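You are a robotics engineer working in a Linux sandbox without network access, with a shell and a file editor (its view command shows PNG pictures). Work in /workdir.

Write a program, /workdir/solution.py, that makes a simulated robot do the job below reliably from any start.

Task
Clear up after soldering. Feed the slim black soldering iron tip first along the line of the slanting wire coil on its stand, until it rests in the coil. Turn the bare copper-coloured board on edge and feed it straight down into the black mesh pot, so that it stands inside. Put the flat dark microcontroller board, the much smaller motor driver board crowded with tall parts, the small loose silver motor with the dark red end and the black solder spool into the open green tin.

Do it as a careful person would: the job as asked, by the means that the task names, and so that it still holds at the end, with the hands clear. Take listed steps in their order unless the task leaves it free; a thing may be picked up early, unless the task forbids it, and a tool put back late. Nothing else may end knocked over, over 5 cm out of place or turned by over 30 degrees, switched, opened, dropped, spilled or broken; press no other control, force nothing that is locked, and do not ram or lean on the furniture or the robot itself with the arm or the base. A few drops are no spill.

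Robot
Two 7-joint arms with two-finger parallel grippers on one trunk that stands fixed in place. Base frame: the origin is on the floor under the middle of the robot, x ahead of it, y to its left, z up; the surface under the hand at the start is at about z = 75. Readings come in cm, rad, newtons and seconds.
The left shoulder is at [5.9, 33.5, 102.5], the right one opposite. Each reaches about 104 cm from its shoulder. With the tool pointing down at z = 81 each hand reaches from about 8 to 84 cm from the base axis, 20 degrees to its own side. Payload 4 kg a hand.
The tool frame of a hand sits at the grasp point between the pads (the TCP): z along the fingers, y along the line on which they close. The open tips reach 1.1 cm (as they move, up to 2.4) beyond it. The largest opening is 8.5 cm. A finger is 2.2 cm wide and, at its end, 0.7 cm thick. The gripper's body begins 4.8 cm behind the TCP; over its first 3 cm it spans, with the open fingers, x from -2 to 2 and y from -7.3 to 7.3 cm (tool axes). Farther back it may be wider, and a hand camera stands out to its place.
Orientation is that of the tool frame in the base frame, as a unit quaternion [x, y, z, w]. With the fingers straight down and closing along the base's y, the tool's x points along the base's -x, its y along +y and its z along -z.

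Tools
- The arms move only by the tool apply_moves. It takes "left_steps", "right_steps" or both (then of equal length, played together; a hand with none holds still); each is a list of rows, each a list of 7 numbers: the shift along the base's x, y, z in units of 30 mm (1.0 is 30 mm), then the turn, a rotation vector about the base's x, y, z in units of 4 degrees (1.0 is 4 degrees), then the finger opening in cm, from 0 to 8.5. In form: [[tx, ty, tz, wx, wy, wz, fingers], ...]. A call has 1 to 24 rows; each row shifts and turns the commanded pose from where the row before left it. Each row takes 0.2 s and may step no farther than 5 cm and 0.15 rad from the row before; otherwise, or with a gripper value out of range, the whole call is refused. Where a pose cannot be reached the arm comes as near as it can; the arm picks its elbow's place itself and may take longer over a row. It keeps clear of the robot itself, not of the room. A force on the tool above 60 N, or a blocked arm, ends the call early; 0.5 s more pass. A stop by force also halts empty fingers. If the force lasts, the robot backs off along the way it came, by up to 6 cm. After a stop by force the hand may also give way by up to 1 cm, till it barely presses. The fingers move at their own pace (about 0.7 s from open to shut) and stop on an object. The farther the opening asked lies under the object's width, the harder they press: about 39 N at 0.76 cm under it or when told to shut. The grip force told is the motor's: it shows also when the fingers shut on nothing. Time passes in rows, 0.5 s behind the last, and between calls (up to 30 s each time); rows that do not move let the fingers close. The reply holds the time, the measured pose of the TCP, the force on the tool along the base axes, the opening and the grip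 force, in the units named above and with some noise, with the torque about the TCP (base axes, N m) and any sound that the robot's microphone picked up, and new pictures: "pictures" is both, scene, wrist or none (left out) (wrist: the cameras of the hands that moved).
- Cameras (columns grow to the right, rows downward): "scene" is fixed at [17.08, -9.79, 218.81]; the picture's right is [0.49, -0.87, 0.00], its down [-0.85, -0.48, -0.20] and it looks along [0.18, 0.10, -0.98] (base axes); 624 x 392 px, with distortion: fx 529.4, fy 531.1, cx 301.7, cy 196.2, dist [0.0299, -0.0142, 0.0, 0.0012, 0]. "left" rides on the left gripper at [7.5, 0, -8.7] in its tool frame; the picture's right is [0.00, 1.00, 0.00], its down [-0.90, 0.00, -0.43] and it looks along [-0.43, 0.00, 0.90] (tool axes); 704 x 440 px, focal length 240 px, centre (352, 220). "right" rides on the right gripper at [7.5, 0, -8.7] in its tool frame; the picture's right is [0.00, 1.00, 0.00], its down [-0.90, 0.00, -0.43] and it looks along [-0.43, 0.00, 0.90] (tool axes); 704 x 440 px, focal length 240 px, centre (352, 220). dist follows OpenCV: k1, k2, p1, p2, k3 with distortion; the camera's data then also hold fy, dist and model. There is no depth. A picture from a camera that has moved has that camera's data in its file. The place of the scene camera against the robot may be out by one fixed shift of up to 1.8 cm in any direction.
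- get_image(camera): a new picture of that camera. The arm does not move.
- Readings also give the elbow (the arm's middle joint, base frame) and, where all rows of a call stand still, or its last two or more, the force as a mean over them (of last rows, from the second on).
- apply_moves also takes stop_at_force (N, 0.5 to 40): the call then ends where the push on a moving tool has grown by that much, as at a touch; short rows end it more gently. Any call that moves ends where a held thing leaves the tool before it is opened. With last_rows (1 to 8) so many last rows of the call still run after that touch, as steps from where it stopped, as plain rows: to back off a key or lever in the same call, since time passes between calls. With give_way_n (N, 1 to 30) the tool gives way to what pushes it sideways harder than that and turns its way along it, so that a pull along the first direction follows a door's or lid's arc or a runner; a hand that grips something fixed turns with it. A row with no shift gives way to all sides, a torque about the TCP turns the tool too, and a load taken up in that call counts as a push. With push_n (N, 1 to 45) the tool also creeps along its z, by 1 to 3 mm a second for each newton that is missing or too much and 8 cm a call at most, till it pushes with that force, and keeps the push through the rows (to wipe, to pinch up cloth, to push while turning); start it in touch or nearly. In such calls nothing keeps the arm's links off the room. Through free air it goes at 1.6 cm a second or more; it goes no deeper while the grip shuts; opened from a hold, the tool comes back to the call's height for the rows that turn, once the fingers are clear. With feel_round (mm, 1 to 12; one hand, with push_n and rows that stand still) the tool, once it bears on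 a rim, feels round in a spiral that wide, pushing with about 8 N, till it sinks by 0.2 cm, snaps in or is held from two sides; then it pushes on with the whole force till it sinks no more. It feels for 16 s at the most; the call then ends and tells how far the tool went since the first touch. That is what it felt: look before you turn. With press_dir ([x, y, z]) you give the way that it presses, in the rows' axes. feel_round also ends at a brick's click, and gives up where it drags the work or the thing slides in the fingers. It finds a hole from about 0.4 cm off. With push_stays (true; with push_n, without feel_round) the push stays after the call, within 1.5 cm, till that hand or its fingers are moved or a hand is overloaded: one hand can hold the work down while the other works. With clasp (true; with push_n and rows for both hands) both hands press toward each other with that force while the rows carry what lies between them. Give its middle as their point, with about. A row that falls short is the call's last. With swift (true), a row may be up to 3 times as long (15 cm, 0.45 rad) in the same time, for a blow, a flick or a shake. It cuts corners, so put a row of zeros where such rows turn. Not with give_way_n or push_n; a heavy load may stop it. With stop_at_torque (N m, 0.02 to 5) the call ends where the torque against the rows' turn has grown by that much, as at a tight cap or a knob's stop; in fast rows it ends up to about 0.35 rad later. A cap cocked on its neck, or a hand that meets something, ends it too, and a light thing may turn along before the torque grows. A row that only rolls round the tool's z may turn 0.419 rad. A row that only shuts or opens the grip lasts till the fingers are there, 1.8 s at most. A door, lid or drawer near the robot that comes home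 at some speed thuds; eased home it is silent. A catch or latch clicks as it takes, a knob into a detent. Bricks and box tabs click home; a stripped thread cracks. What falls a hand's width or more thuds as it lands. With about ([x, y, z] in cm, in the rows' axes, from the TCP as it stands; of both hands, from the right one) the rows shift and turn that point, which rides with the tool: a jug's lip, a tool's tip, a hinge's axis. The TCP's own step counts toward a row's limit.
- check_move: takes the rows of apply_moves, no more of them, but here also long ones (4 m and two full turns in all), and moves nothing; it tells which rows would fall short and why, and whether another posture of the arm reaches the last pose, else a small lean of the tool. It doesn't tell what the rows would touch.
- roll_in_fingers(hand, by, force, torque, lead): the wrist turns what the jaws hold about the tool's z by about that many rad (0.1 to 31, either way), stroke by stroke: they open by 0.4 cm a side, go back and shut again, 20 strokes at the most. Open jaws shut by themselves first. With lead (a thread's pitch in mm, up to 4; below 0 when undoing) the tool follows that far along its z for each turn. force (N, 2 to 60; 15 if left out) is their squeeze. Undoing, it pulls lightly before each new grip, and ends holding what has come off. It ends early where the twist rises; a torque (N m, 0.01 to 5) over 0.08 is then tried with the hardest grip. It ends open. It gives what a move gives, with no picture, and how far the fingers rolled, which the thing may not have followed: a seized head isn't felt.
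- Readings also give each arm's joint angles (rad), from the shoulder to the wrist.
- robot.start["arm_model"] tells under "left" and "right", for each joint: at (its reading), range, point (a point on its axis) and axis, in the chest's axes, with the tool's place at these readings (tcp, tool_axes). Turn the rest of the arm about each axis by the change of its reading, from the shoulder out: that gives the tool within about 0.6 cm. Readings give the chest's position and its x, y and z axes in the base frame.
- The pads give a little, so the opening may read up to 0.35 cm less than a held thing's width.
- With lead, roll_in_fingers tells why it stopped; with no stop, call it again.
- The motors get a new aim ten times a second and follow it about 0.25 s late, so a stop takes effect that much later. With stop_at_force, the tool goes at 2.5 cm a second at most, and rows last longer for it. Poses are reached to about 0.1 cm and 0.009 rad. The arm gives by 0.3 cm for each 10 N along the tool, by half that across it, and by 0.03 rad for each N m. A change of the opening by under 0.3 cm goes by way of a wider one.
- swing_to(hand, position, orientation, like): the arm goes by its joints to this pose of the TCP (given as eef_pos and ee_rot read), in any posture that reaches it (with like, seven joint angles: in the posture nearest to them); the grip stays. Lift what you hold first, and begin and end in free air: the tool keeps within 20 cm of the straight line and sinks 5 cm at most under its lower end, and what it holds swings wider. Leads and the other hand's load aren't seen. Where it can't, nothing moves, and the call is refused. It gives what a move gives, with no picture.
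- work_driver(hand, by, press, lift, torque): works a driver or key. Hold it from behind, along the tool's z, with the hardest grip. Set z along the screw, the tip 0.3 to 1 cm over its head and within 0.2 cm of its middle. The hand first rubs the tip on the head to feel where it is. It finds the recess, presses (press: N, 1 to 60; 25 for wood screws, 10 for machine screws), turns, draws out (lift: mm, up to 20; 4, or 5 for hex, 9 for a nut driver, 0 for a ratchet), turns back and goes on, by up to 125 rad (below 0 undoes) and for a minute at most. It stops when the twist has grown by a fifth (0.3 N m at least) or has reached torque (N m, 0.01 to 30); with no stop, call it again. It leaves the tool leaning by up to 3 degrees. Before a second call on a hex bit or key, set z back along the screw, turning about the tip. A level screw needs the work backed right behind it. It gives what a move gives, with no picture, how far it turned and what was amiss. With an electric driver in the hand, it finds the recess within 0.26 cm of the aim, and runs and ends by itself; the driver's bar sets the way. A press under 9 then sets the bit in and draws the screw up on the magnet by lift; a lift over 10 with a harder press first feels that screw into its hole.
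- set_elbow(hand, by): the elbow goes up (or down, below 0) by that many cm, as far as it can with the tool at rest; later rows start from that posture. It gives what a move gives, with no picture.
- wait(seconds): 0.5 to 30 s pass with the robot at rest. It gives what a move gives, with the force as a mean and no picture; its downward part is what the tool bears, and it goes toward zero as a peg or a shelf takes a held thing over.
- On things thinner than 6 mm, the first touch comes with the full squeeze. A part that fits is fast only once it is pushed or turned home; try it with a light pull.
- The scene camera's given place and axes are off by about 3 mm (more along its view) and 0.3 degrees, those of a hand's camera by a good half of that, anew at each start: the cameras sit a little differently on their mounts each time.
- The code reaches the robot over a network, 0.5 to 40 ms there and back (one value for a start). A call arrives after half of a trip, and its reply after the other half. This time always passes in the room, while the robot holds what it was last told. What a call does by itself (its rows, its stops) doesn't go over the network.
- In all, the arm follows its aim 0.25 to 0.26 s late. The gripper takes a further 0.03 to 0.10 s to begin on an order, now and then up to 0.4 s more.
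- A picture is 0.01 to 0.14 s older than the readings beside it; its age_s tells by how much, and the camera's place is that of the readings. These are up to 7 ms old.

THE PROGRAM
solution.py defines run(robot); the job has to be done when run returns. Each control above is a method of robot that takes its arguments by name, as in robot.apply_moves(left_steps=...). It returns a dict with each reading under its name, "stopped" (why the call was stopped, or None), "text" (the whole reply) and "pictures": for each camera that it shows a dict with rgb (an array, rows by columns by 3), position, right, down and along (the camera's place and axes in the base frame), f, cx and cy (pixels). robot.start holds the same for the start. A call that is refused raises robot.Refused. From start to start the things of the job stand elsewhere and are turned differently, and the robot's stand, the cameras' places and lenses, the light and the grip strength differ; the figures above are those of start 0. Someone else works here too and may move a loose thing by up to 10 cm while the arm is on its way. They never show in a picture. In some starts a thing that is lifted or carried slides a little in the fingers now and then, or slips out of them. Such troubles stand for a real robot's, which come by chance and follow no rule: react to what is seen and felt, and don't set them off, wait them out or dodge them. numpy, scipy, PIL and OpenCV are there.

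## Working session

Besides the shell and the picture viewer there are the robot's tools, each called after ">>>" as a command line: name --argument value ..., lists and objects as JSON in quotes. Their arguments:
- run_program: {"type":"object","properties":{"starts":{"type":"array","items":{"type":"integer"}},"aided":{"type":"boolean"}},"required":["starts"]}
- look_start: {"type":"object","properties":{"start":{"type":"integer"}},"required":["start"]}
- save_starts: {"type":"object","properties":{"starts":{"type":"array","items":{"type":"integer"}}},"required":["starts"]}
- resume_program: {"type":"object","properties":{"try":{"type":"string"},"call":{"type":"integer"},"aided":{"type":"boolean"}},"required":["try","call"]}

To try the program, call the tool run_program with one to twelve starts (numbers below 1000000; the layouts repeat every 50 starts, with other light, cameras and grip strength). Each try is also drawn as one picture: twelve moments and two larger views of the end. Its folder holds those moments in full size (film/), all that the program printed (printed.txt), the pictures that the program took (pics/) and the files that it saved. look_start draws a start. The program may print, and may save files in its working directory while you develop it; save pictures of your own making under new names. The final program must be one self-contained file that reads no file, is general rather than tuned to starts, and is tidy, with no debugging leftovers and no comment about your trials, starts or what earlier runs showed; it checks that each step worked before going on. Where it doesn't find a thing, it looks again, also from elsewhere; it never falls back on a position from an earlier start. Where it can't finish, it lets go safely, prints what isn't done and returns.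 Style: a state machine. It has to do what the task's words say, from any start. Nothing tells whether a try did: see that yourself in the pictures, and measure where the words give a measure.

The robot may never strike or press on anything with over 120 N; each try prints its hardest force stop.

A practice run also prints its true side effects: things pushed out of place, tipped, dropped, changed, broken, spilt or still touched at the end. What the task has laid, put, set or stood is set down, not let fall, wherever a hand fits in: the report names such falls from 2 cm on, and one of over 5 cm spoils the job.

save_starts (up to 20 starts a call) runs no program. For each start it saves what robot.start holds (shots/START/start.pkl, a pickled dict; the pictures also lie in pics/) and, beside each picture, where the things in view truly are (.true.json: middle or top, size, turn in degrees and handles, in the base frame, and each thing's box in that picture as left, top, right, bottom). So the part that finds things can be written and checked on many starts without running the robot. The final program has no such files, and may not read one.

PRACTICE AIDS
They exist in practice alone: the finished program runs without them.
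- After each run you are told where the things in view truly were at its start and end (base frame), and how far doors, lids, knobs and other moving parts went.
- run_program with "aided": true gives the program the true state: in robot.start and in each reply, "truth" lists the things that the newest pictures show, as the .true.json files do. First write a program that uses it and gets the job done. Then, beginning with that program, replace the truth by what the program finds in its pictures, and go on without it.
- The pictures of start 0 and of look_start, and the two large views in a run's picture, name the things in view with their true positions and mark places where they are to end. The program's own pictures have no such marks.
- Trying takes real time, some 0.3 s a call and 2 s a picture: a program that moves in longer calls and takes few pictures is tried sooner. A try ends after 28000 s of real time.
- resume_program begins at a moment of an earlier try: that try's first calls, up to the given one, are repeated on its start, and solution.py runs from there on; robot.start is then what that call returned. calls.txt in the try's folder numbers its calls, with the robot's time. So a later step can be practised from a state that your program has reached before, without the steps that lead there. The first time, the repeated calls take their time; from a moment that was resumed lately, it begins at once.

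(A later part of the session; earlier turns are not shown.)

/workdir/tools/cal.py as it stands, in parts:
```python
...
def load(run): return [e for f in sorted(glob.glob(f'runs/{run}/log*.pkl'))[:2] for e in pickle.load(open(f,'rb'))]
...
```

```bash
cd /workdir; sed -n 330,680p src/f_job.py
```

```text
        world, match, judged = self.world, self.world.things[name], {}

        def onward(way):
            hand, grasp = way
            load = load_of(match, grasp)
            if name == 'iron':
                return min(world.feed_cost(hand, load, roll) for roll in (0, 15, -15))
            if name == 'board':
                return 0.0 if grasp.width < 6 else np.inf
            kind = hand.side, round(grasp.width, 1), *np.round(grasp.tool.R[2], 2)
            if kind not in judged:
                judged[kind] = next(world.tin_places(hand, load), None)
            return max(judged[kind][0] - 2.0, 0.0) if judged[kind] else np.inf

        hands = [hand for hand in hands if name in PARTS or hand is self.left]
        return cheapest_first(itertools.islice(world.picks(hands, match, world.obstacles(without=[name])), 60), onward)

    def take(self, hand, name, height):
        self.pick(hand, name, lambda: (grasp for _, (_, grasp) in self.ways(name, [hand])), height)

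    def handy_places(self, hand, load, near):
        """Places on the bench from which the left hand takes the load again with ease."""
        name = load.model.name
        obstacles = self.world.obstacles(without=[name])

        def handy(place):
            picks = self.world.picks([self.left], Match(load.model, place, 1.0), obstacles)
            return any(name != 'board' or grasp.width < 6 for _, (_, grasp) in itertools.takewhile(lambda way: way[0] < 1.5, picks))

        return filter(handy, itertools.islice(self.world.bench_places(hand, load, near), 100))

    def aside_ways(self, name, hands):
        """The ways to take a thing to a handy place, as (hand, grasp), the best first."""
        match = self.world.things[name]
        picks = itertools.islice(self.world.picks(hands, match, self.world.obstacles(without=[name])), 5)
        return (way for _, way in picks if any(self.handy_places(way[0], load_of(match, way[1]), match.pose.p)))

    def shut_in_by_iron(self):
        """A thing that could hardly be taken once the iron's handle stands out over it."""
        for name in STEPS[1:]:
            match = self.world.things.get(name)
            if match and name not in self.set_aside | self.done and match.pose.gap(self.world.things['stand'].pose)[0] < 16:
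                later = self.world.obstacles(without=STEPS, extra=[self.world.seated_iron()])
                costs = [next(self.world.picks(self.hands, match, obstacles), (np.inf,))[0]
                         for obstacles in (self.world.obstacles(without=[name]), later)]
                if costs[1] > max(costs[0] + 1.5, 3.0):
                    return name
        return None

    def calibrate(self, hand, point):
        self.begin(hand)
        views = [self.look_at(hand, point, distance, azimuth - 20 * hand.sign)
                 for distance, azimuth in ((27, -70), (20, -20), (27, 30), (20, 90))]
        mount, matched = calibrate(views, point)
        if matched > 30:
            hand.mount = mount

    # ------------------------------------------------------------ states

    def survey(self):
        """Finds the things and the clutter round them, and how the cameras sit."""
        for hand in self.hands:
            hand.aim = 0.3
            hand.move(hand.pose.shifted(max(0, hand.home.p[2] - hand.pose.p[2]) * UP), hand.home)
        views = self.scan_bench()
        for hand in self.hands:
            hand.bench_colour = bench_colour(views[hand])
            for view in views[hand]:
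                view.correct(hand.mount, hand.bench_colour)
        everything = sum(views.values(), [])
        evidence = Evidence(everything, WORK_AREA, 6)
        self.world = World()
        names = ('tin', 'pot', 'stand', 'board', 'iron', 'motor', 'spool', 'controller', 'driver')
        for name in names:
            self.world.things |= {name: match for match in self.world.candidates(name, evidence, 3)[:1]}
        self.world.map_clutter(everything, evidence)
        for hand, name in ((self.right, 'board'), (self.left, 'stand')):
            if name in self.world.things:
                self.calibrate(hand, self.world.things[name].pose.p)
                for view in views[hand]:
                    view.correct(hand.mount, hand.bench_colour)
        evidence = Evidence(everything, WORK_AREA, 6)
        for name in names:
            match = self.world.things.get(name)
            if match:
                match = self.world.things[name] = refined(match, everything, 6, thorough=True)
                if match.sure or self.verify(name, [match]):
                    continue
            if not self.verify(name, self.world.candidates(name, evidence, 4)):
                self.world.things.pop(name, None)
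        return self.choose

    def choose(self):
        """Takes up the first step that is still open, or what has to be moved for it."""
        things = self.world.things
        waiting = [s for s in STEPS if s not in self.done and self.setbacks[s] < TRIES]
        if not waiting:
            return self.review
        self.step = self.subject = waiting[0]
        for name in (self.step, GOALS[self.step]):
            if name not in things:
                self.seek_everywhere(name)
        if self.step == 'iron':
            self.subject = self.shut_in_by_iron()
            if self.subject:
                return self.move_aside
        for name in waiting if self.step in PARTS else waiting[:1]:
            way = next(self.ways(name, self.hands), None) if name in things else None
            if way and way[0] < 6 + self.setbacks[self.step]:
                self.step, self.subject, self.hand = name, name, way[1][0]
                return {'iron': self.take_iron, 'board': self.take_board}.get(name, self.take_part)
        match = things[self.step]
        if self.step in PARTS and self.world.in_tin(match.pose.p):
            self.done.add(self.step)
            return self.choose
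        neighbours = sorted((n for n in waiting[1:] if n in things and things[n].pose.gap(match.pose)[0] < 13),
                            key=lambda n: things[n].pose.gap(match.pose)[0])
        for name in (self.step, *neighbours):
            if name not in self.set_aside and any(self.aside_ways(name, self.hands)):
                self.subject = name
                return self.move_aside
        self.set_aside.clear()
        self.world.failed.clear()
        raise Trouble('no grasp has room')

    def move_aside(self):
        """Puts a thing on a bare place of the bench, to clear the way or to pass it across."""
        name = self.subject
        self.set_aside.add(name)
        hand = next(self.aside_ways(name, self.hands), (None,))[0]
        if hand:
            self.pick(hand, name, lambda: (grasp for _, grasp in self.aside_ways(name, [hand])), CARRY - BENCH)
            self.put_down(hand, self.handy_places(hand, hand.load, (hand.pose @ hand.load.pose).p))
            self.locate(hand, name)
        return self.choose

    def take_iron(self):
        self.begin(self.left)
        self.locate(self.left, 'stand', (-60, 0, 60))
        self.take(self.left, 'iron', 3.0)
        return self.aim_iron

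    def aim_iron(self):
        """Brings the tip before the coil's mouth, and makes sure that both are where they are thought to be."""
        hand = self.left
        for _ in range(4):
            stand = self.world.things['stand']
            rolls = by_cost((self.world.feed_cost(hand, hand.load, roll), roll) for roll in (0, 15, -15, 30, -30))

            def tool(roll, back=1.5):
                iron = coil_pose(stand.pose, *BEFORE_COIL, roll=roll)
                return iron.shifted(-back * iron.R[:, 0]) @ hand.load.pose.inverse()

            self.roll = self.first_reached(hand, (roll for _, roll in rolls), tool)
            hand.creep(tool(self.roll, 0), step=0.4, guard=3.0)
            shift = self.coil_shift(hand.look())
            if shift is not None:
                across = stand.pose.R[:, 1]
                self.world.things['stand'] = replace(stand, pose=stand.pose.shifted(across * (shift @ across)))
                return self.feed_iron
            hand.glide(tool(self.roll))
            self.locate(hand, 'stand', (45, 110))
        raise Trouble('the coil does not show before the tip')

    def feed_iron(self):
        """Feeds the iron into the coil, which its handle fills closely.

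        Held a little flatter than the coil, the tip draws the light stand into line and the lower side of the
        shoulder enters first. Then the iron is straightened and goes down to its seat.
        """
        hand, stand = self.left, self.world.things['stand']

        def go(*keys, side=0.0, step=0.3, guard=4.0):
            tools = [coil_pose(stand.pose, *key, side, self.roll) @ hand.load.pose.inverse() for key in keys]
            return hand.creep(*tools, step=step, guard=guard)

        def where():
            """How far the shoulder is ahead of, beside and above the coil's mouth."""
            return (stand.pose.local((hand.pose @ hand.load.pose).apply(SHOULDER)) - COIL_MOUTH) * (-1, 1, 1)

        def draw_out(*keys):
            ahead, side, rise = where()
            go((ahead - 0.75 * max(0.4 - rise, 0), max(rise, 0.4), 2.2), side=side)
            go(*keys)

        entered = not go(BEFORE_COIL, (-1.4, 2.0, 2), (-0.85, 1.2, 9))
        for side in (0, 0.15, -0.15, 0) if entered else ():
            go((0.55, 0.1, 9), (1.15, -0.8, 9), side=side, step=0.12, guard=3.0)
            ahead, _, rise = where()
            stopped = go((ahead - 0.07, rise + 0.1, 9), (ahead - 0.07, rise + 0.1, 2.2), (ahead + 0.75 * (rise + 3.2), -3.2, 2.2),
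                         side=side, step=0.15, guard=3.0)
            ahead, side, rise = where()
            if rise < -1.7 and stopped:
                drift = stand.pose.R @ (SEATED[0] - ahead + 0.75 * (SEATED[1] - rise), side, 0)
                self.world.things['stand'] = replace(stand, pose=stand.pose.shifted(drift))
                return self.leave_iron
            if rise < -1.7:
                break
            draw_out((-2.25, 1.2, 9), (-0.85, 1.2, 9))
        ahead = where()[0] + 0.75 * where()[2]
        draw_out((ahead - 0.9, 1.2, 2.2), (ahead - 3.4, 4.5, 2.2))
        raise Trouble('the iron does not go into the coil')

    def leave_iron(self):
        hand = self.left
        hand.let_go(1.2)
        self.world.things['iron'] = self.world.seated_iron()
        hand.glide(hand.pose.back(7))
        if not self.iron_rests():
            raise Dropped(self.world.things.pop('iron'))
        self.done.add('iron')
        return self.choose

    def take_board(self):
        self.take(self.left, 'board', 3.0)
        return self.hand_over

    def hand_over(self):
        """Passes the board to the right hand, which takes it by its faces and so can stand it on edge."""
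        left, right, model = self.left, self.right, self.left.load.model
        right.aim = 2.0
        giver, _ = self.first_reached(right, self.world.meetings(left, right, OVERLAP), lambda poses: poses[1].back(14))
        self.travel(left, giver)
        board = left.pose @ left.load.pose
        taker = taking_pose(board, np.sign(board.R[2, 1]), OVERLAP)
        right.move(taker.back(3))
        right.settle(taker.back(3))
        if right.creep(taker, step=0.5, guard=3.0):
            raise Trouble('the right hand met the board')
        right.settle(taker)
        right.fingers(0)
        if right.width < 0.08:
            right.fingers(2.0)
            raise Trouble('the right hand missed the board')
        right.load = Load(model, right.pose.inverse() @ board, right.width)
        left.let_go(1.5)
        left.glide(left.pose.back(6), step=1.5)
        return self.feed_board

    def feed_board(self):
        """Feeds the board down into the pot, and leaves it close to the wall, where it stands too steeply to slide."""
        hand = self.right
        self.begin(hand)
        for _ in range(4):
            way = self.first_reached(hand, self.world.pot_ways(hand), lambda w: pot_poses(self.world.things['pot'].pose, hand.load, *w)[0])
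            if self.stays(hand, 'pot'):
                break
        else:
            raise Trouble('the pot does not stay put')
        over, inside, footed, tipped = pot_poses(self.world.things['pot'].pose, hand.load, *way)
        hand.settle(over.back(-0.5))
        if not hand.creep(inside, step=0.5, guard=2.0):
            hand.settle(inside)
            hand.creep(footed, footed.shifted(-2.0 * UP), step=0.15, guard=2.0)
        if hand.pose.p[2] > footed.p[2] + 0.6:
            hand.glide(Pose(over.p, hand.pose.R), step=0.8)
            raise Trouble('the board met something on its way into the pot')
        hand.let_go(0.64)
        hand.glide(tipped, step=0.25)
        hand.glide(tipped.back(1.2), step=0.3)
        hand.glide(tipped.back(2.5), tipped.back(2.5).shifted(5 * UP))
        return self.check_board

    def check_board(self):
        lean = self.board_lean()
        if lean is None:
            raise Dropped(Match(model_of('board'), self.world.things['pot'].pose, 0.0))
        if lean < 35:
            self.done.add('board')
        else:
            print('The board has slid down in the pot, out of the reach of the fingers.')
            self.setbacks['board'] = TRIES
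        return self.choose

    def take_part(self):
        self.take(self.hand, self.subject, CARRY - BENCH)
        return self.place_part

    def place_part(self):
        hand = self.hand
        for _ in range(4):
            _, place = self.first_reached(hand, self.world.tin_places(hand, hand.load), lambda found: self.above(hand, found[1]))
            if self.in_place('tin', hand.look()):
                self.set_down(hand, place)
                return self.check_part
            self.locate(hand, 'tin')
        raise Trouble('the tin does not stay put')

    def check_part(self):
        if not self.lie_in_tin(self.hand, [self.subject]):
            raise Dropped(self.world.things.pop(self.subject))
        self.done.add(self.subject)
        return self.choose

    def recover(self):
        """Draws the hands back and puts down what they hold, so that a step can begin anew."""
        for hand in sorted(self.hands, key=lambda hand: bool(hand.load)):
            if lowest_point(hand.pose, hand.width, hand.load) < CARRY - 0.5 or not hand.load and hand.pose.p[2] < BENCH + 20:
                self.withdraw(hand, 6)
        for hand in self.hands:
            if hand.load and hand.load.width < 1:
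                return self.feed_board
            if hand.load:
                self.put_down(hand, self.world.bench_places(hand, hand.load, hand.pose.p))
        return self.find_lost if self.lost else self.survey if self.step == 'survey' else self.choose

    def find_lost(self):
        """Looks for what has left the fingers, first in its goal if it was close to that."""
        name, place = self.lost.model.name, self.lost.pose.p
        goal = self.world.things.get(GOALS[name])
        self.lost = None
        self.set_aside.discard(name)
        self.world.fallen.add(name)
        if goal and np.linalg.norm((goal.pose.p - place)[:2]) < 8:
            if name == 'iron' and self.iron_rests():
                self.done.add(name)
                return self.choose
            if name == 'board' and self.board_lean() is not None:
                return self.check_board
        self.seek(name, place, self.hand)
        return self.choose

    def review(self):
        """Looks once more at all that has been done, and takes up again what doesn't hold."""
        self.reviews += 1
        parts = [name for name in PARTS if name in self.done]
        undone = set(parts) - self.lie_in_tin(self.left, parts) if parts else set()
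        if 'iron' in self.done and not self.iron_rests():
            undone.add('iron')
        for name in undone:
            self.done.remove(name)
            del self.world.things[name]
        return self.choose if undone and self.reviews < 3 else self.finish

    def finish(self):
        for hand in self.hands:
            try:
                if hand.load:
                    self.lower_and_leave(hand)
                self.park(hand)
            except (Trouble, self.robot.Refused) as trouble:
                print(trouble)
        left_over = [step for step in STEPS if step not in self.done]
        print('Not done: ' + ', '.join(left_over) if left_over else 'All done.')


def run(robot):
    Job(robot).run()
```

```bash
cd /workdir; cat src/b2_shapes.py src/z_dev.py; cat tools/show.sh tools/plan.py
```

```text
# ---------------------------------------------------------------- shapes and grasps

CAMERA = Pose(np.array([7.5, 0.0, -8.7]), turn([0, 1, 0], -25.5) @ turn(UP, 90))     # in its tool frame
TIN_FLOOR = POT_FLOOR = BENCH + 0.4
POT_RIM, POT_RADIUS = BENCH + 9.8, 3.72
SHOULDER = np.array([3.5, 0.0, 0.6])            # where the iron's handle ends, in its frame


def tip_reach(opening):
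    """How far the finger tips stand out beyond the TCP."""
    return np.sqrt(5.75 ** 2 - (opening / 2 - 0.55) ** 2) - 3.3


@functools.lru_cache(maxsize=256)
def gripper_boxes(opening):
    """Boxes (x0, y0, z0, x1, y1, z1) round the hand, in the tool frame and mirrored in y."""
    pad, tip = opening / 2, tip_reach(opening)
    levels = np.linspace(tip - 4.8, -6.5, 4)
    widths = np.linspace(pad + 3.1, 6.3 + 0.12 * opening, 4)
    return np.array([
        (-1.1, pad, tip - 0.7, 1.1, pad + 0.7, tip),
        (-1.1, pad, tip - 3.0, 1.1, pad + 1.3, tip - 0.7),
        (-1.1, pad, tip - 3.7, 1.1, pad + 1.9, tip - 3.0),
        (-1.8, pad, tip - 4.2, 1.8, pad + 2.3, tip - 3.7),
        (-1.9, pad, tip - 4.8, 1.9, pad + 2.7, tip - 4.2),
        *((-2.0, pad * (1 - k / 3), levels[k], 2.0, widths[k], levels[k - 1]) for k in range(1, 4)),
        (-2.0, 0.0, -9.0, 2.0, widths[-1], -6.5),
        (-3.8, 0.0, -14.0, 3.8, 3.8, -7.8),
        (3.8, 0.0, -11.4, 9.8, 1.9, -8.2),
        (-5.6, 0.0, -11.6, -3.8, 1.8, -8.2),
        (3.5, 0.0, -16.5, 8.0, 4.5, -14.0),
        (-4.7, 0.0, -37.0, 4.7, 4.7, -14.0)])


def corners(box):
    return np.array(list(itertools.product(*np.reshape(box, (2, 3)).T)))


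def bounds(model):
    x, y, z = model.size
    return np.array([-x / 2, -y / 2, 0, x / 2, y / 2, z])


def box_distance(points, boxes):
    """Distance of each point from the nearest of the boxes."""
    squares = 0
    for axis, values in enumerate(np.ascontiguousarray(points.T)):
        squares = squares + np.maximum(np.maximum(boxes[:, [axis]] - values, values - boxes[:, [axis + 3]]), 0) ** 2
    return np.sqrt(squares.min(axis=0))


def finger_points(opening):
    """Points on the edges of the fingers and the front of the gripper, in the tool frame."""
    points = [segment(a, b, 0.4) for box in gripper_boxes(opening)[:9]
              for a, b in itertools.combinations(corners(box), 2) if np.sum(a != b) == 1]
    return np.vstack([np.vstack(points) * (1, side, 1) for side in (1, -1)])


def surface(model):
    """Points on a thing's walls and top, in its own frame."""
    x, y, z = np.array(model.size) * (0.5, 0.5, 1)
    if model.name == 'stand':
        across = np.array([np.cross([0, 1, 0], COIL_AXIS), [0, 1, 0]])
        coil = [COIL_SEAT + s * COIL_AXIS + circle(0.85, 0.6) @ across for s in np.linspace(-0.5, COIL_LENGTH, 10)]
        plate = np.vstack([segment((*a, 0.3), (*b, 0.3), 0.5) for a, b in outline(x, y)])
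        return np.vstack([plate, *coil])
    if model.name == 'propeller':
        hub = [np.column_stack([circle(1.6, 0.5), np.full(20, h)]) for h in np.arange(15.5, z)]
        return np.vstack([*hub, *(segment((-x, side * y / 2, 22.3), (x, side * y / 2, 22.3), 0.5) for side in (1, -1))])
    loops = []
    scales = {'tin': (1, 0.965), 'pot': (1,)}.get(model.name, (1, 0.6, 0.2))
    for scale in scales:
        loop = circle(x, 0.5) if model.round else np.vstack([segment(a, b, 0.45) for a, b in outline(x, y)])
        heights = np.arange(z, 0, -0.9) if scale > 0.9 else [z]
        loops += [np.column_stack([loop * scale, np.full(len(loop), h)]) for h in heights]
    return np.vstack(loops)


@dataclass(frozen=True)
class Grasp:
    tool: Pose                                  # in the thing's frame
    width: float
    opening: float
    cost: float
    slack: float = 0.5                          # by how much the width may turn out otherwise


def grasps(azimuths, width, point, lowest, pitches, rolls=(0,), spare=(1.8, 0.9), cost=0.0, slack=0.5):
    """Grasps round a point of a thing that leave the fingers `lowest` above the surface."""
    for azimuth, pitch, roll, extra in itertools.product(azimuths, pitches, rolls, spare):
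        R = pointing_down(azimuth, pitch, roll)
        depth = (point[2] - lowest - 1.1 * abs(R[2, 0]) - (width / 2 + extra / 2 + 0.3) * abs(R[2, 1])) / -R[2, 2]
        tool = Pose(np.array(point) + R[:, 2] * (depth - tip_reach(width)), R)
        lean = abs(pitch - pitches[0]) + max(-pitch - 12, 0) + 1.5 * abs(roll)
        yield Grasp(tool, width, min(width + extra, 8.5), cost + lean / 25 + 0.6 * (spare[0] - extra), slack)


def edge_grasps(azimuths, width, cost=0.0):
    """Grasps of the thin board: the hand leans, so that a corner of each pad bites its edge."""
    for azimuth, pitch in itertools.product(azimuths, (-20, 20)):
        R = pointing_down(azimuth, pitch)
        corner = np.array([-1.1 * np.sign(pitch), 0, tip_reach(width + 0.7)])
        yield Grasp(Pose(-R @ corner, R), width, width + 0.7, cost)


@functools.cache
def grasps_of(model):
    leans, all_round = (0, 12, -12, 24, -24, 34, -34), range(0, 360, 15)
    if model.tumbled and model.round:
        width, spare, slack = {'driver': (3.2, 3.0, 1.5), 'motor': (2.4, 1.8, 0.5), 'spool': (4.4, 2.4, 1.0)}[model.name]
        return [*grasps(all_round, width, (0, 0, 1.2), 0.25, leans, spare=(spare, spare - 0.9), slack=slack)]
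    return [*itertools.chain(*{
        'iron': [grasps((0,), 1.2, (-0.9, 0, 0.6), 0.08, (10, 0, 18), spare=(1.6, 0.8))],
        'board': [edge_grasps((90, 270), 5.0), edge_grasps((0, 180), 6.6, cost=1.5)],
        'controller': [grasps((90, 270), 5.6, (0, 0.3, 0.7), 0.12, leans),
                       grasps((0, 180), 6.9, (0, 0, 0.7), 0.12, leans, spare=(1.4, 0.9), cost=2.0)],
        # From the side it is taken off its middle, where a pad would be caught between two of its stiff wires.
        'driver': [grasps((90, 270), 4.3, (0, 0, 1.3), 0.25, leans),
                   *(grasps((0, 180), 2.3, (x, 0, 1.3), 0.25, leans, (0, 10, -10), cost=0.4) for x in (0.75, -0.75))],
        'motor': [grasps((90, 270), 2.4, (0, 0, 1.2), 0.2, leans, (0, 10, -10, 20, -20))],
        'spool': [grasps(all_round, 4.4, (0, 0, 1.2), 0.25, leans)]}[model.name])]


@dataclass(frozen=True)
class Load:
    """A thing in a hand."""
    model: Model
    pose: Pose                                  # in the tool frame
    width: float


class Obstacles:
    """Points that the hand has to keep away from, each with a margin of its own."""

    def __init__(self, things, clutter):
        points = [match.pose.apply(SURFACES[match.model]) for match in things]
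        self.points = np.vstack([*points, clutter])
        self.margins = np.zeros(len(self.points))
        self.margins[len(self.points) - len(clutter):] = np.where(clutter[:, 2] > BENCH + 12, 2.0, 0.0)

    def room(self, tool, opening, load=None):
        """Free room round the hand and what it holds, up to 3 cm."""
        q = tool.local(self.points)
        near = (abs(q[:, 0] - 1) < 14) & (abs(q[:, 1]) < 11) & (abs(q[:, 2] + 15) < 27)
        q, margins = q[near], self.margins[near]
        distance = box_distance(np.column_stack([q[:, 0], abs(q[:, 1]), q[:, 2]]), gripper_boxes(round(opening, 1)))
        if load:
            distance = np.minimum(distance, solid_distance(load.model, load.pose.local(q)))
        return float(np.min(distance - margins, initial=3.0))

    def gaps(self, frame, grid, levels):
        """For each level and each cell of a grid in this frame, the distance to all that comes up so far."""
        q = frame.local(self.points)
        cells = np.round((q[:, 1::-1] - grid.origin[::-1]) * grid.per_cm).astype(int)
        inside = np.all((cells >= 0) & (cells < grid.shape), axis=1) & (q[:, 2] < levels[-1] + 4)
        tops = np.full(grid.shape, -9.0, np.float32)
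        np.maximum.at(tops, tuple(cells[inside].T), q[inside, 2])
        tops = cv2.morphologyEx(tops, cv2.MORPH_CLOSE, np.ones((int(1.5 * grid.per_cm) | 1,) * 2, np.uint8))
        return np.array([cv2.distanceTransform(np.uint8(tops < z), cv2.DIST_L2, 5) for z in levels]) / grid.per_cm


def solid_distance(model, points):
    """Distance from a thing of points given in its frame."""
    if model.round:
        points = np.column_stack([np.hypot(*points[:, :2].T), np.zeros(len(points)), points[:, 2]])
    return box_distance(points, bounds(model)[None])


def lowest_point(tool, opening, load=None):
    boxes = gripper_boxes(round(opening, 1))
    up = tool.R[2] * (1, -np.sign(tool.R[2, 1]), 1)
    low = tool.p[2] + np.minimum(boxes[:, :3] * up, boxes[:, 3:] * up).sum(axis=1).min()
    return min(low, (tool @ load.pose).apply(corners(bounds(load.model)))[:, 2].min()) if load else low


SURFACES = {model: surface(model) for model in MODELS}



# ---- development tracing
import pickle, time, traceback, functools
TR={'tin':'battery tin','board':'copper perfboard','pot':'pen pot','stand':'iron stand','iron':'cordless soldering iron','controller':'microcontroller board','driver':'motor driver board','motor':'small brushed motor','spool':'solder spool'}
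RESUME=None; LIMIT=650
def pm(m): return m and (MODELS.index(m.model),m.pose.p,m.pose.R)
def snapshot(j):
    return dict(things={k:pm(m) for k,m in j.world.things.items()},clutter=j.world.clutter,spots=j.world.free_spots,done=set(j.done),litter=j.world.litter,fallen=set(j.world.fallen),roll=j.roll,lost=pm(j.lost),step=j.step,subject=j.subject,hand=j.hand.side,
      hands={h.side:dict(mount=(h.mount.p,h.mount.R),colour=h.bench_colour,aim=h.aim,load=h.load and (*pm(h.load),h.load.width)) for h in j.hands})
def restore(j,s):
    j.world.things={k:Match(MODELS[v[0]],Pose(v[1],v[2]),1.0) for k,v in s['things'].items()}; j.world.clutter=s['clutter'].astype(float); j.world.free_spots=s['spots']
    j.world.litter=s.get('litter',j.world.litter); j.world.fallen=s.get('fallen',set()); j.roll=s.get('roll',0); l=s.get('lost'); j.lost=l and Match(MODELS[l[0]],Pose(l[1],l[2]),0); j.done=s['done']; j.step=s['step']; j.subject=s['subject']; j.hand=getattr(j,s['hand'])
    for h in j.hands:
        d=s['hands'][h.side]; h.mount=Pose(*d['mount']); h.bench_colour=d['colour']; h.aim=d['aim']; l=d['load']; h.load=l and Load(MODELS[l[0]],Pose(l[1],l[2]),l[3])
class Spy:
    def __init__(s,robot):
        s.r=robot; s.start=robot.start; s.Refused=robot.Refused; s.log=[]; s.snaps={}; s.held={}; s.q={}; s.n=RESUME[0] if RESUME else 0; s.files=0; s.truth={}; s.last=robot.start; s.state=''; s.job=None; s.note(robot.start); s.t0=time.process_time()
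    def note(s,rep):
        for x in rep.get('truth') or []:
            k=x['name']+('_top' if 'top' in x else ''); o=s.truth.get(k)
            if o and k in TR.values() and 'centre' in x and np.linalg.norm(np.subtract(o['centre'],x['centre']))>0.25 and x['centre'][2]<82 and not any(h.load and TR[h.load.model.name]==k for h in s.job.hands): print('   TRUTH',k,o['centre'],'->',x['centre'],x['yaw'],x.get('tilt'))
            s.truth[k]=x
        if 'clock' in rep: s.last=rep
        if s.n>LIMIT+(RESUME[0] if RESUME else 0): raise RuntimeError('call limit')
        for h in ('left','right'):
            q=rep.get(h+'_joint angles')
            if q is not None and abs(q[0])>1.7 and abs(abs(q[0])-s.q.get(h,0))>0.35: s.q[h]=abs(q[0]); print(f'   [{s.n}] Q',h,np.round(q,1),rep[h+'_eef_pos'])
        for h in s.job.hands if s.job and 'left_eef_pos' in rep else ():
            t=h.load and [x for x in rep.get('truth') or [] if x['name']==TR[h.load.model.name] and 'centre' in x]
            if not h.load: s.held.pop(h.side,None)
            if t:
                tool=Pose(np.array(rep[h.side+'_eef_pos']),Rotation.from_quat(rep[h.side+'_ee_rot']).as_matrix()); P=tool@h.load.pose; t=t[0]
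                d=(t['centre']-P.apply([0,0,h.load.model.size[2]/2]))@tool.R
                a=t.get('tilt',0)-np.degrees(np.arccos(min(1,abs(P.R[2,0 if h.load.model.name=='iron' else 2])))); a=a if t.get('tilt',0)<=90 else 0
                o=s.held.get(h.side)
                if o is None or np.linalg.norm(o[0]-d)>0.22 or abs(o[1]-a)>3: print(f'   [{s.n}] HELD {h.load.model.name} off',d.round(2),round(a,1),'w',rep[h.side+'_grip_width'],'z',round(P.p[2],1)); s.held[h.side]=d,a
        return rep
    def apply_moves(s,**k):
        s.n+=1; rep=s.note(s.r.apply_moves(**k)); h='left' if 'left_steps' in k else 'right'
        if rep['stopped']: print(f"   [{s.n}] {rep['clock']} {h} {rep['stopped'][:60]} p{rep[h+'_eef_pos']} F{rep[h+'_contact_force']} w{rep[h+'_grip_width']}")
        for w in ('thud','click','crack','sound','heard'):
            if w in rep['text']: i=rep['text'].index(w); print('   SOUND',rep['text'][max(0,i-30):i+60].replace('\n',' ')); break
        return rep
    def swing_to(s,**k):
        s.n+=1; rep=s.note(s.r.swing_to(**k)); print(f'   [{s.n}] SWING',rep['text'][:100],rep[k['hand']+'_joint angles']); return rep
    def check_move(s,**k):
        s.n+=1; rep=s.r.check_move(**k)
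        if 'short' in rep['text']: print(f'   [{s.n}] check',rep['text'][:170])
        return rep
    def get_image(s,camera):
        s.n+=1; rep=s.note(s.r.get_image(camera=camera)); pic=dict(rep['pictures'][camera]); pic['png']=cv2.imencode('.png',pic.pop('rgb'))[1]
        h=s.job.left if camera=='left' else s.job.right
        s.log.append(dict(tag=s.state,n=s.n,cam=camera,pic=pic,truth=dict(s.truth),width=h.width,tool=(h.pose.p,h.pose.R),mount=(h.mount.p,h.mount.R),colour=h.bench_colour,subject=s.job.subject,
            load=h.load and (MODELS.index(h.load.model),h.load.pose.p,h.load.pose.R,h.load.width),things={k:(MODELS.index(m.model),m.pose.p,m.pose.R) for k,m in s.job.world.things.items()}))
        if len(s.log)>=25: s.flush()
        return rep
    def flush(s):
        pickle.dump(s.log,open(f'log{s.files:02d}.pkl','wb')); s.files+=1; s.log=[]
def trace(spy):
    def state(n):
        f=getattr(Job,n)
        def g(self):
            spy.snaps[spy.n]=(n,snapshot(self)); spy.state=n; print(f'[{spy.n}] {n} {self.step}/{self.subject} t={spy.last["clock"]} cpu={time.process_time()-spy.t0:.0f}'); return f(self)
        setattr(Job,n,g)
    for n in 'survey move_aside take_iron aim_iron feed_iron leave_iron take_board hand_over feed_board check_board take_part place_part check_part recover find_lost review finish'.split(): state(n)
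    def show(m):
        if m is None: return 'None'
        t=spy.truth.get(TR[m.model.name]); e=''
        if t and spy.start.get('truth'): e=f" err {(m.pose.p[:2]-t['centre'][:2]).round(2)} {wrap(m.pose.yaw-t['yaw']-90*(m.model.name=='iron'),m.model.period or 1):.1f}"
        return f'{m.model.name}#{MODELS.index(m.model)} {m.score:.2f} seen {m.seen:.2f} {m.pose.p.round(2)} {m.pose.yaw:.0f}{e}'
    def after(cls,n,say):
        f=getattr(cls,n)
        def g(*a,**k):
            r=f(*a,**k); say(r,*a); return r
        setattr(cls,n,g)
    after(World,'spot',lambda r,w,name,views,around,radius: print(f'   [{spy.n}] spot r{radius} v{len(views)}',show(r)))
    def mapped(r,w,*a):
        for m in w.things.values(): print('   survey',show(m))
        pickle.dump((w.clutter,w.free_spots),open('clutter.pkl','wb')); print('   clutter',len(w.clutter),'spots',len(w.free_spots))
    after(World,'map_clutter',mapped)
    after(Job,'calibrate',lambda r,j,h,p: print('   mount',h.side,h.mount.p.round(2),np.degrees(Rotation.from_matrix(h.mount.R).as_rotvec()).round(2)))
    after(Sight,'shift',lambda r,s,m,p: print(f'   [{spy.n}] shift',{3:'coil',4:'handle'}[len(m)],r[0][:2].round(2),round(r[1],2)))
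    after(Job,'board_lean',lambda r,j: print(f'   [{spy.n}] lean',r))
    after(World,'covered',lambda r,*a: print(f'   [{spy.n}] covered',r))
    after(Job,'in_place',lambda r,j,n,v: print(f'   [{spy.n}] in_place',n,r))
    after(Hand,'fingers',lambda r,h,o: print(f"   [{spy.n}] fingers {h.side} {o:.2f} w{h.width} g{spy.last[h.side+'_grip_force']} F{spy.last[h.side+'_contact_force']} p{h.pose.p} z{h.pose.R[:,2].round(2)} az{h.azimuth(h.pose):.0f}"))
import builtins
def run(robot):
    global print
    print=functools.partial(builtins.print,file=open('log.txt','w'),flush=True)
    spy=Spy(robot); trace(spy); job=spy.job=Job(spy)
    try:
        if RESUME:
            restore(job,pickle.loads(RESUME[2])); job.run(getattr(job,RESUME[1]))
        else: job.run()
    except Exception: builtins.print(traceback.format_exc()[-600:]); print(traceback.format_exc())
    spy.flush(); pickle.dump(spy.snaps,open("snaps.pkl","wb"))
    for k in TR.values():
        t=spy.truth.get(k)
        if t and k in (TR['iron'],TR['board']): print('END',k,t['centre'],t['yaw'],t.get('tilt'))
    builtins.print('setbacks',{k:v for k,v in job.setbacks.items() if v},'done',len(job.done),'cpu',round(time.process_time()))
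#!/bin/bash
# condensed log: drops repeated check lines
awk '/check (left|right) hand would/{c++; if(c<=1) print substr($0,1,150); next} {if(c>1) print "      (+" c-1 " checks)"; c=0; print substr($0,1,170)}' $(ls runs/$1/log.txt 2>/dev/null || echo runs/$1/printed.txt) | sed -e 's/stopped in row [0-9]* ([a-z]* hand): the force on the tool changed */STOP /'
# offline dry run of the planner on true layouts
from tools.eye import *
from tools.lay2 import layout
class Fake:
    class Refused(Exception): pass
    start={'left_eef_pos':[40,42,106],'right_eef_pos':[40,-42,106],'left_ee_rot':[1,0,0,0],'right_ee_rot':[1,0,0,0],'left_grip_width':3,'right_grip_width':3,'left_joint angles':[0]*7,'right_joint angles':[0]*7}
    def check_move(s,**k): return {}
def put(h,p): h.readings[h.side+'_eef_pos']=p.p; h.readings[h.side+'_ee_rot']=Rotation.from_matrix(p.R).as_quat()
def desc(h,g,m):
    t=m.pose@g.tool; return f'{h.side[0]}{h.azimuth(t):.0f} p{np.degrees(np.arcsin(t.R[2,0])):.0f} r{np.degrees(np.arcsin(t.R[2,1])):.0f}'+(f' w{g.width}' if g.cost>=1.5 else '')
def clutter():
    c,_=pickle.load(open('runs/026_start4/clutter.pkl','rb')); c=c[cKDTree(c).query_ball_point(c,3.0,return_length=True)>20]
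    m=model_of('propeller'); return np.vstack([c,standing(63.9,58.5,28.5).apply(SURFACES[m])])
def dry(s,seed=0):
    T=layout(s); J=Job(Fake()); W=J.world; t0=time.time(); rng=np.random.default_rng(seed)
    if 'pen pot' not in T and 'pen pot_top' in T: T['pen pot']=dict(centre=T['pen pot_top']['top'],yaw=0)
    if any(v not in T for v in TR.values()): return print(s,'incomplete')
    for n in TR: W.things[n]=Match(model_of(n),standing(*tpose(T,n)),1)
    dx,dy=W.things['iron'].pose.p[:2]-(38.8,-8.8)
    W.clutter=clutter()+(dx,dy,0)
    among=cv2.convexHull(np.array([m.pose.p[:2] for m in W.things.values()],np.float32))
    W.free_spots=np.array([q for q in itertools.product(np.arange(36.0,60+dx,2),np.arange(-30.0,45,2)) if cv2.pointPolygonTest(among,q,True)>1.0])
    o=f'{s}: '
    for _ in range(20):
        try: st=J.choose().__name__
        except Trouble as e: o+=f'TROUBLE {J.step} {e}; '; J.setbacks[J.step]+=1; continue
        n=J.subject
        if st=='review': break
        if st=='choose': continue
        m=W.things[n]
        if st=='move_aside':
            J.set_aside.add(n); w=next(J.aside_ways(n,J.hands),None)
            if not w: o+=f'NOASIDE {n}; '; continue
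            pl=next(J.handy_places(w[0],load_of(m,w[1]),m.pose.p)); W.things[n]=Match(m.model,pl,1); o+=f'ASIDE {n} {desc(*w,m)} {np.linalg.norm(pl.p-m.pose.p):.0f}cm; '; continue
        c,(h,g)=next(J.ways(n,[J.hand])); J.done.add(n)
        if c>1.5 or n in PARTS and abs(g.tool.R[2,2])<0.95: o+=f'{n[:3]} {c:.1f} {desc(h,g,m)}'
        else: o+=n[:1]
        if n=='iron': W.things[n]=W.seated_iron()
        elif n=='board': del W.things[n]
        else:
            pc,pl=next(W.tin_places(h,load_of(m,g))); W.things[n]=Match(m.model,pl.shifted([*rng.normal(0,0.15,2),0]),1)
            if pc>3.0 or pl.p[2]>76: o+=' @%.1f,%.1f,%.1f c%.1f'%(*W.things['tin'].pose.local(pl.p),pc)
        o+='; '
    print(o,f'{time.time()-t0:.0f}s',flush=True)
if __name__=='__main__':
    for s in sys.argv[1:]: dry(int(s))
```

```bash
cd /workdir; python3 - <<'E'
import pickle,glob,pprint
f=sorted(glob.glob('shots/*/start.pkl'))[0]
s=pickle.load(open(f,'rb'))
pprint.pprint(s['arm_model'],width=200,compact=True)
print([k for k in s])
E
ls runs; tools/show.sh 033_start72 | tail -60
```

```text
{'left': {'at': [-0.2248, 0.50684, -0.85678, 1.34198, 0.37786, 1.45892, 2.53212],
          'axis': [[0.0, 0.0, -1.0], [-0.223, 0.9748, 0.0], [0.4733, 0.1082, 0.8743], [0.498, 0.7857, -0.3669], [0.815, -0.5686, -0.1114], [0.5722, 0.8202, -0.0003], [0.0001, -0.0005, -1.0]],
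          'point': [[6.0, 33.0, -12.84], [5.88, 33.52, 0.0], [15.69, 36.42, 18.39], [25.33, 38.2, 37.02], [42.0, 25.85, 34.93], [50.63, 19.81, 33.75], [50.62, 19.79, 17.01]],
          'range': [[-3.05433, 3.05433], [-2.19911, 2.19911], [-3.05433, 3.05433], [0.03491, 2.53073], [-3.05433, 3.05433], [-2.04204, 2.04204], [-3.05433, 3.05433]],
          'slides': [False, False, False, False, False, False, False],
          'tcp': [50.62, 19.78, 2.8],
          'tool_axes': [[-1.0, -0.0003, -0.0001], [-0.0003, 1.0, -0.0005], [0.0001, -0.0005, -1.0]]},
 'right': {'at': [0.01431, 0.33144, -0.65258, 1.3734, 0.19949, 1.50238, 2.48744],
           'axis': [[0.0, 0.0, 1.0], [-0.0144, 0.9999, 0.0], [-0.3254, -0.0047, -0.9456], [-0.5856, 0.7862, 0.1976], [-0.7918, -0.6069, 0.0682], [-0.6084, 0.7937, -0.0001], [-0.0002, -0.0001, 1.0]],
           'point': [[6.0, -33.0, -12.84], [6.01, -33.54, 0.0], [12.86, -34.08, 19.89], [19.34, -33.48, 39.91], [35.47, -20.33, 38.62], [43.84, -13.88, 37.89], [43.84, -13.87, 21.15]],
           'range': [[-3.05433, 3.05433], [-2.19911, 2.19911], [-3.05433, 3.05433], [0.03491, 2.53073], [-3.05433, 3.05433], [-2.04204, 2.04204], [-3.05433, 3.05433]],
           'slides': [False, False, False, False, False, False, False],
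           'tcp': [43.84, -13.87, 6.94],
           'tool_axes': [[-1.0, 0.0001, -0.0002], [0.0001, 1.0, 0.0001], [0.0002, 0.0001, -1.0]]}}
['stopped', 'text', 'clock', 'left_eef_pos', 'left_ee_rot', 'left_contact_force', 'left_moment', 'left_grip_width', 'left_grip_force', 'left_joint angles', 'left_elbow', 'right_eef_pos', 'right_ee_rot', 'right_contact_force', 'right_moment', 'right_grip_width', 'right_grip_force', 'right_joint angles', 'right_elbow', 'chest position', 'chest axes', 'pictures', 'arm_model']
003_start0
004_start0
005_start0
006_start0
007_start0
008_start15
009_start15
010_start15
011_start13
012_start15
013_start14
013_start2
013_start21
013_start28
013_start33
013_start9
014_start2
014_start21
014_start33
014_start9
015_start0
015_start2
016_start2
017_start2
018_start2
019_start2
020_start2
021_start2
022_start2
023_start2
024_start2
025_start2
026_start1
026_start3
026_start4
026_start5
027_start52
027_start57
027_start58
027_start62
027_start72
027_start80
027_start84
027_start87
028_start72
029_start132
029_start32
029_start82
030_start132
030_start32
031_start130
031_start180
031_start230
031_start80
032_start132
032_start182
032_start82
033_start52
033_start57
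033_start61
033_start62
033_start70
033_start72
spool: no clear way for the left hand
[507] recover spool/spool t=372.8 cpu=292
[507] take_part spool/spool t=372.8 cpu=293
   [508] check left hand would fall short: row 3, 4 (row 3: joint 6, 7 at its end (1 is at the shoulder); short by 15.6 cm and 0.646 rad; another post
      (+54 checks)
spool: no clear way for the left hand
[562] recover spool/spool t=372.8 cpu=331
[562] take_part spool/spool t=372.8 cpu=332
   [563] check left hand would fall short: row 3, 4 (row 3: joint 6, 7 at its end (1 is at the shoulder); short by 15.6 cm and 0.646 rad; another post
      (+54 checks)
spool: no clear way for the left hand
[617] recover spool/spool t=372.8 cpu=367
[617] take_part spool/spool t=372.8 cpu=368
   [618] check left hand would fall short: row 3, 4 (row 3: joint 6, 7 at its end (1 is at the shoulder); short by 15.6 cm and 0.646 rad; another post
      (+54 checks)
spool: no clear way for the left hand
[672] recover spool/spool t=372.8 cpu=402
[672] take_part spool/spool t=372.8 cpu=402
   [673] check left hand would fall short: row 3, 4 (row 3: joint 6, 7 at its end (1 is at the shoulder); short by 15.6 cm and 0.646 rad; another post
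      (+54 checks)
spool: no clear way for the left hand
[727] recover spool/spool t=372.8 cpu=433
[727] take_part driver/driver t=372.8 cpu=435
Traceback (most recent call last):
  File "solution.py", line 2169, in run
    else: job.run()
          ~~~~~~~^^
  File "solution.py", line 1432, in run
    state = state()
  File "solution.py", line 2137, in g
    spy.snaps[spy.n]=(n,snapshot(self)); spy.state=n; print(f'[{spy.n}] {n} {self.step}/{self.subject} t={spy.last["clock"]} cpu={time.process_time()-spy.t0:.0f}'); retur
                                                                                                                                                                          
  File "solution.py", line 2001, in take_part
    self.take(self.hand, self.subject, CARRY - BENCH)
    ~~~~~~~~~^^^^^^^^^^^^^^^^^^^^^^^^^^^^^^^^^^^^^^^^
  File "solution.py", line 1744, in take
    self.pick(hand, name, lambda: (grasp for _, (_, grasp) in self.ways(name, [hand])), height)
    ~~~~~~~~~^^^^^^^^^^^^^^^^^^^^^^^^^^^^^^^^^^^^^^^^^^^^^^^^^^^^^^^^^^^^^^^^^^^^^^^^^^^^^^^^^^
  File "solution.py", line 1661, in pick
    grasp = self.approach(hand, name, options)
  File "solution.py", line 1647, in approach
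    grasp = self.first_reached(hand, options(), hover)
  File "solution.py", line 1452, in first_reached
    hand.move(*route)
    ~~~~~~~~~^^^^^^^^
  File "solution.py", line 1028, in move
    self.play(self.rows(self.path(waypoints, step, angle, eased=True)))
    ~~~~~~~~~^^^^^^^^^^^^^^^^^^^^^^^^^^^^^^^^^^^^^^^^^^^^^^^^^^^^^^^^^^
  File "solution.py", line 1003, in play
    reply = self.robot.apply_moves(**{f'{self.side}_steps': rows[first:first + 24]}, **options)
  File "solution.py", line 2113, in apply_moves
    s.n+=1; rep=s.note(s.r.apply_moves(**k)); h='left' if 'left_steps' in k else 'right'
                ~~~~~~^^^^^^^^^^^^^^^^^^^^^^
  File "solution.py", line 2098, in note
    if s.n>LIMIT+(RESUME[0] if RESUME else 0): raise RuntimeError('call limit')
                                               ^^^^^^^^^^^^^^^^^^^^^^^^^^^^^^^^
RuntimeError: call limit

END copper perfboard [57.6, -46.9, 78.6] -177.0 75
END cordless soldering iron [56.9, -9.1, 81.1] 17.0 38
```

```bash
cd /workdir; tools/show.sh 033_start52 | tail -90; ls runs/033_start52
```

```text
[292] take_part spool/spool t=538.9 cpu=191
   [295] spot r2.5 v1 None
   [295] spot r14 v1 None
   [303] spot r2.5 v2 spool#8 0.60 seen 0.98 [53.54 52.27 75.  ] 6 err [ 0.04 -0.03] -0.1
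   [310] spot r2.5 v1 None
   [310] spot r14 v1 spool#8 0.39 seen 0.59 [43.54 58.89 75.  ] 1 err [-9.96  6.59] -0.2
   [319] spot r2.5 v2 spool#8 0.89 seen 0.98 [53.49 52.26 75.  ] 4 err [-0.01 -0.04] -0.0
spool: no clear way for the left hand
[319] recover spool/spool t=597.5 cpu=215
[320] take_part spool/spool t=606.9 cpu=216
   [323] spot r2.5 v1 None
   [323] spot r14 v1 None
   [331] spot r2.5 v2 spool#8 0.56 seen 0.98 [53.53 52.26 75.  ] 4 err [ 0.03 -0.04] 0.2
   [338] spot r2.5 v1 None
   [338] spot r14 v1 spool#8 0.42 seen 0.58 [43.57 59.01 75.  ] 4 err [-9.93  6.71] 0.2
   [347] spot r2.5 v2 spool#8 0.90 seen 0.98 [53.48 52.26 75.  ] 4 err [-0.02 -0.04] 0.2
spool: no clear way for the left hand
[347] recover spool/spool t=670.8 cpu=243
[348] take_part spool/spool t=680.5 cpu=244
   [351] spot r2.5 v1 spool#8 0.22 seen 0.66 [49.42 55.28 75.  ] -43 err [-4.08  2.98] 0.0
   [351] spot r14 v1 spool#8 0.51 seen 0.45 [52.6  55.15 75.  ] 1 err [-0.9   2.85] 0.1
   [359] spot r2.5 v2 spool#8 0.57 seen 0.98 [53.55 52.28 75.  ] 4 err [ 0.05 -0.02] -0.2
   [366] spot r2.5 v1 None
   [366] spot r14 v1 spool#8 0.39 seen 0.60 [43.51 58.97 75.  ] 13 err [-9.99  6.67] -0.4
   [375] spot r2.5 v2 spool#8 0.90 seen 0.98 [53.51 52.25 75.  ] 2 err [ 0.01 -0.05] 0.1
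spool: no clear way for the left hand
[375] recover spool/spool t=740.6 cpu=270
[376] take_part spool/spool t=750.7 cpu=271
   [379] spot r2.5 v1 None
   [379] spot r14 v1 None
   [387] spot r2.5 v2 spool#8 0.57 seen 0.98 [53.55 52.26 75.  ] 5 err [ 0.05 -0.04] -0.0
   [394] spot r2.5 v1 None
   [394] spot r14 v1 spool#8 0.42 seen 0.60 [43.42 58.84 75.  ] 1 err [-10.08   6.54] -0.4
   [403] spot r2.5 v2 spool#8 0.90 seen 0.98 [53.51 52.26 75.  ] 8 err [ 0.01 -0.04] 0.1
spool: no clear way for the left hand
[403] recover spool/spool t=809.4 cpu=293
[404] take_part spool/spool t=817.4 cpu=294
   [407] spot r2.5 v1 None
   [407] spot r14 v1 spool#8 0.50 seen 0.45 [52.89 55.29 75.  ] 4 err [-0.61  2.99] -0.5
   [415] spot r2.5 v2 spool#8 0.57 seen 0.98 [53.53 52.28 75.  ] 9 err [ 0.03 -0.02] -0.4
   [422] spot r2.5 v1 None
   [422] spot r14 v1 spool#8 0.42 seen 0.60 [43.35 58.86 75.  ] 3 err [-10.15   6.56] -0.4
   [431] spot r2.5 v2 spool#8 0.90 seen 0.98 [53.48 52.24 75.  ] 2 err [-0.02 -0.06] -0.2
spool: no clear way for the left hand
[431] recover spool/spool t=879.5 cpu=317
[432] take_part spool/spool t=886.9 cpu=318
   [435] spot r2.5 v1 None
   [435] spot r14 v1 spool#8 0.53 seen 0.47 [52.87 55.28 75.  ] 4 err [-0.63  2.98] -0.5
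   [443] spot r2.5 v2 spool#8 0.56 seen 0.98 [53.53 52.27 75.  ] 2 err [ 0.03 -0.03] 0.3
   [450] spot r2.5 v1 None
   [450] spot r14 v1 spool#8 0.39 seen 0.59 [43.45 58.91 75.  ] -0 err [-10.05   6.61] -0.1
   [459] spot r2.5 v2 spool#8 0.90 seen 0.98 [53.48 52.27 75.  ] 4 err [-0.02 -0.03] 0.1
spool: no clear way for the left hand
[459] recover spool/spool t=947.2 cpu=339
[460] take_part driver/driver t=954.5 cpu=340
   [464] spot r2.5 v1 driver#6 0.75 seen 0.97 [56.86  3.79 75.  ] 166 err [ 0.06 -0.11] -2.0
   [467] spot r2.5 v1 driver#6 0.73 seen 0.96 [56.81  3.95 75.  ] 167 err [0.01 0.05] -1.5
   [474] fingers left 3.00 w4.27 g25.9 F[0.6, -0.2, 1.9] p[56.85  3.92 77.51] z[ 0.  0. -1.] az-103
   [475] HELD driver off [ 0.12  0.04 -0.05] -0.5 w 4.27 z 81.3
[475] place_part driver/driver t=980.0 cpu=342
   [479] in_place tin True
   [481] 993.6 left STOP p[42.75, 21.0, 77.89] F[-1.2, 1.3, 0.1] w4.27
   [482] fingers left 4.87 w4.87 g0.0 F[-0.7, -0.8, 0.4] p[42.75 21.01 77.9 ] z[-0.01 -0.   -1.  ] az40
[483] check_part driver/driver t=997.6 cpu=343
   [486] spot r2.5 v1 tin#0 0.90 seen 0.97 [46.59 22.32 75.  ] 130 err [-0.21  0.02] -0.4
   [486] spot r3.5 v1 driver#6 0.52 seen 0.97 [42.67 21.33 75.4 ] -58 err [-0.13  0.23] -9.1
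[486] take_part motor/motor t=998.8 cpu=345
   [489] spot r2.5 v1 motor#7 0.84 seen 0.97 [40.31 49.23 75.  ] -18 err [ 0.01 -0.07] 0.9
   [492] spot r2.5 v1 motor#7 0.76 seen 0.96 [40.32 49.18 75.  ] -18 err [ 0.02 -0.12] 0.9
   [496] fingers left 1.10 w2.4 g25.9 F[0.6, 0.5, 2.1] p[40.32 49.15 77.62] z[ 0. -0. -1.] az72
   [497] HELD motor off [0.07 0.01 0.06] 0.9 w 2.4 z 81.3
[497] place_part motor/motor t=1015.4 cpu=346
   [500] in_place tin True
   [503] 1025.7 left STOP p[47.81, 26.18, 78.01] F[-0.5, -0.3, 0.8] w2.4
   TRUTH small brushed motor [47.9, 26.3, 76.6] -> [47.7, 26.6, 76.5] -50.0 22
   [504] fingers left 3.00 w3.06 g0.1 F[-0.3, 0.0, -0.5] p[47.81 26.18 78.01] z[-0. -0. -1.] az40
[505] check_part motor/motor t=1029.8 cpu=347
   [508] spot r2.5 v1 tin#0 0.89 seen 0.97 [46.79 22.05 75.  ] 130 err [-0.01 -0.25] -0.4
   [508] spot r3.5 v1 motor#7 0.49 seen 0.97 [47.73 26.59 75.4 ] -51 err [ 0.03 -0.01] -0.9
[508] review motor/motor t=1031.0 cpu=348
   [511] spot r2.5 v1 tin#0 0.89 seen 0.97 [46.62 22.28 75.  ] 130 err [-0.18 -0.02] -0.3
   [511] spot r3.5 v1 controller#5 0.55 seen 0.97 [50.07 18.88 75.4 ] -140 err [-0.03 -0.02] -0.3
   [511] spot r3.5 v1 driver#6 0.47 seen 0.97 [42.71 21.25 75.4 ] -57 err [-0.09  0.15] -8.3
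   [511] spot r3.5 v1 motor#7 0.47 seen 0.97 [47.78 26.58 75.4 ] -50 err [ 0.08 -0.02] -0.3
   [514] spot r12 v1 stand#3 0.79 seen 0.97 [56.98 -7.12 75.  ] -90 err [-0.02  0.08] 0.1
   [514] shift handle [ 0.03 -0.13] 0.9
[514] finish motor/motor t=1038.5 cpu=352
Not done: spool
END copper perfboard [39.2, -49.1, 78.5] -176.0 71
END cordless soldering iron [57.0, -8.9, 81.1] 16.0 38
calls.txt
clutter.pkl
film
film.png
log.txt
log00.pkl
log01.pkl
log02.pkl
log03.pkl
log04.pkl
pics
printed.txt
snaps.pkl
solution.py
```

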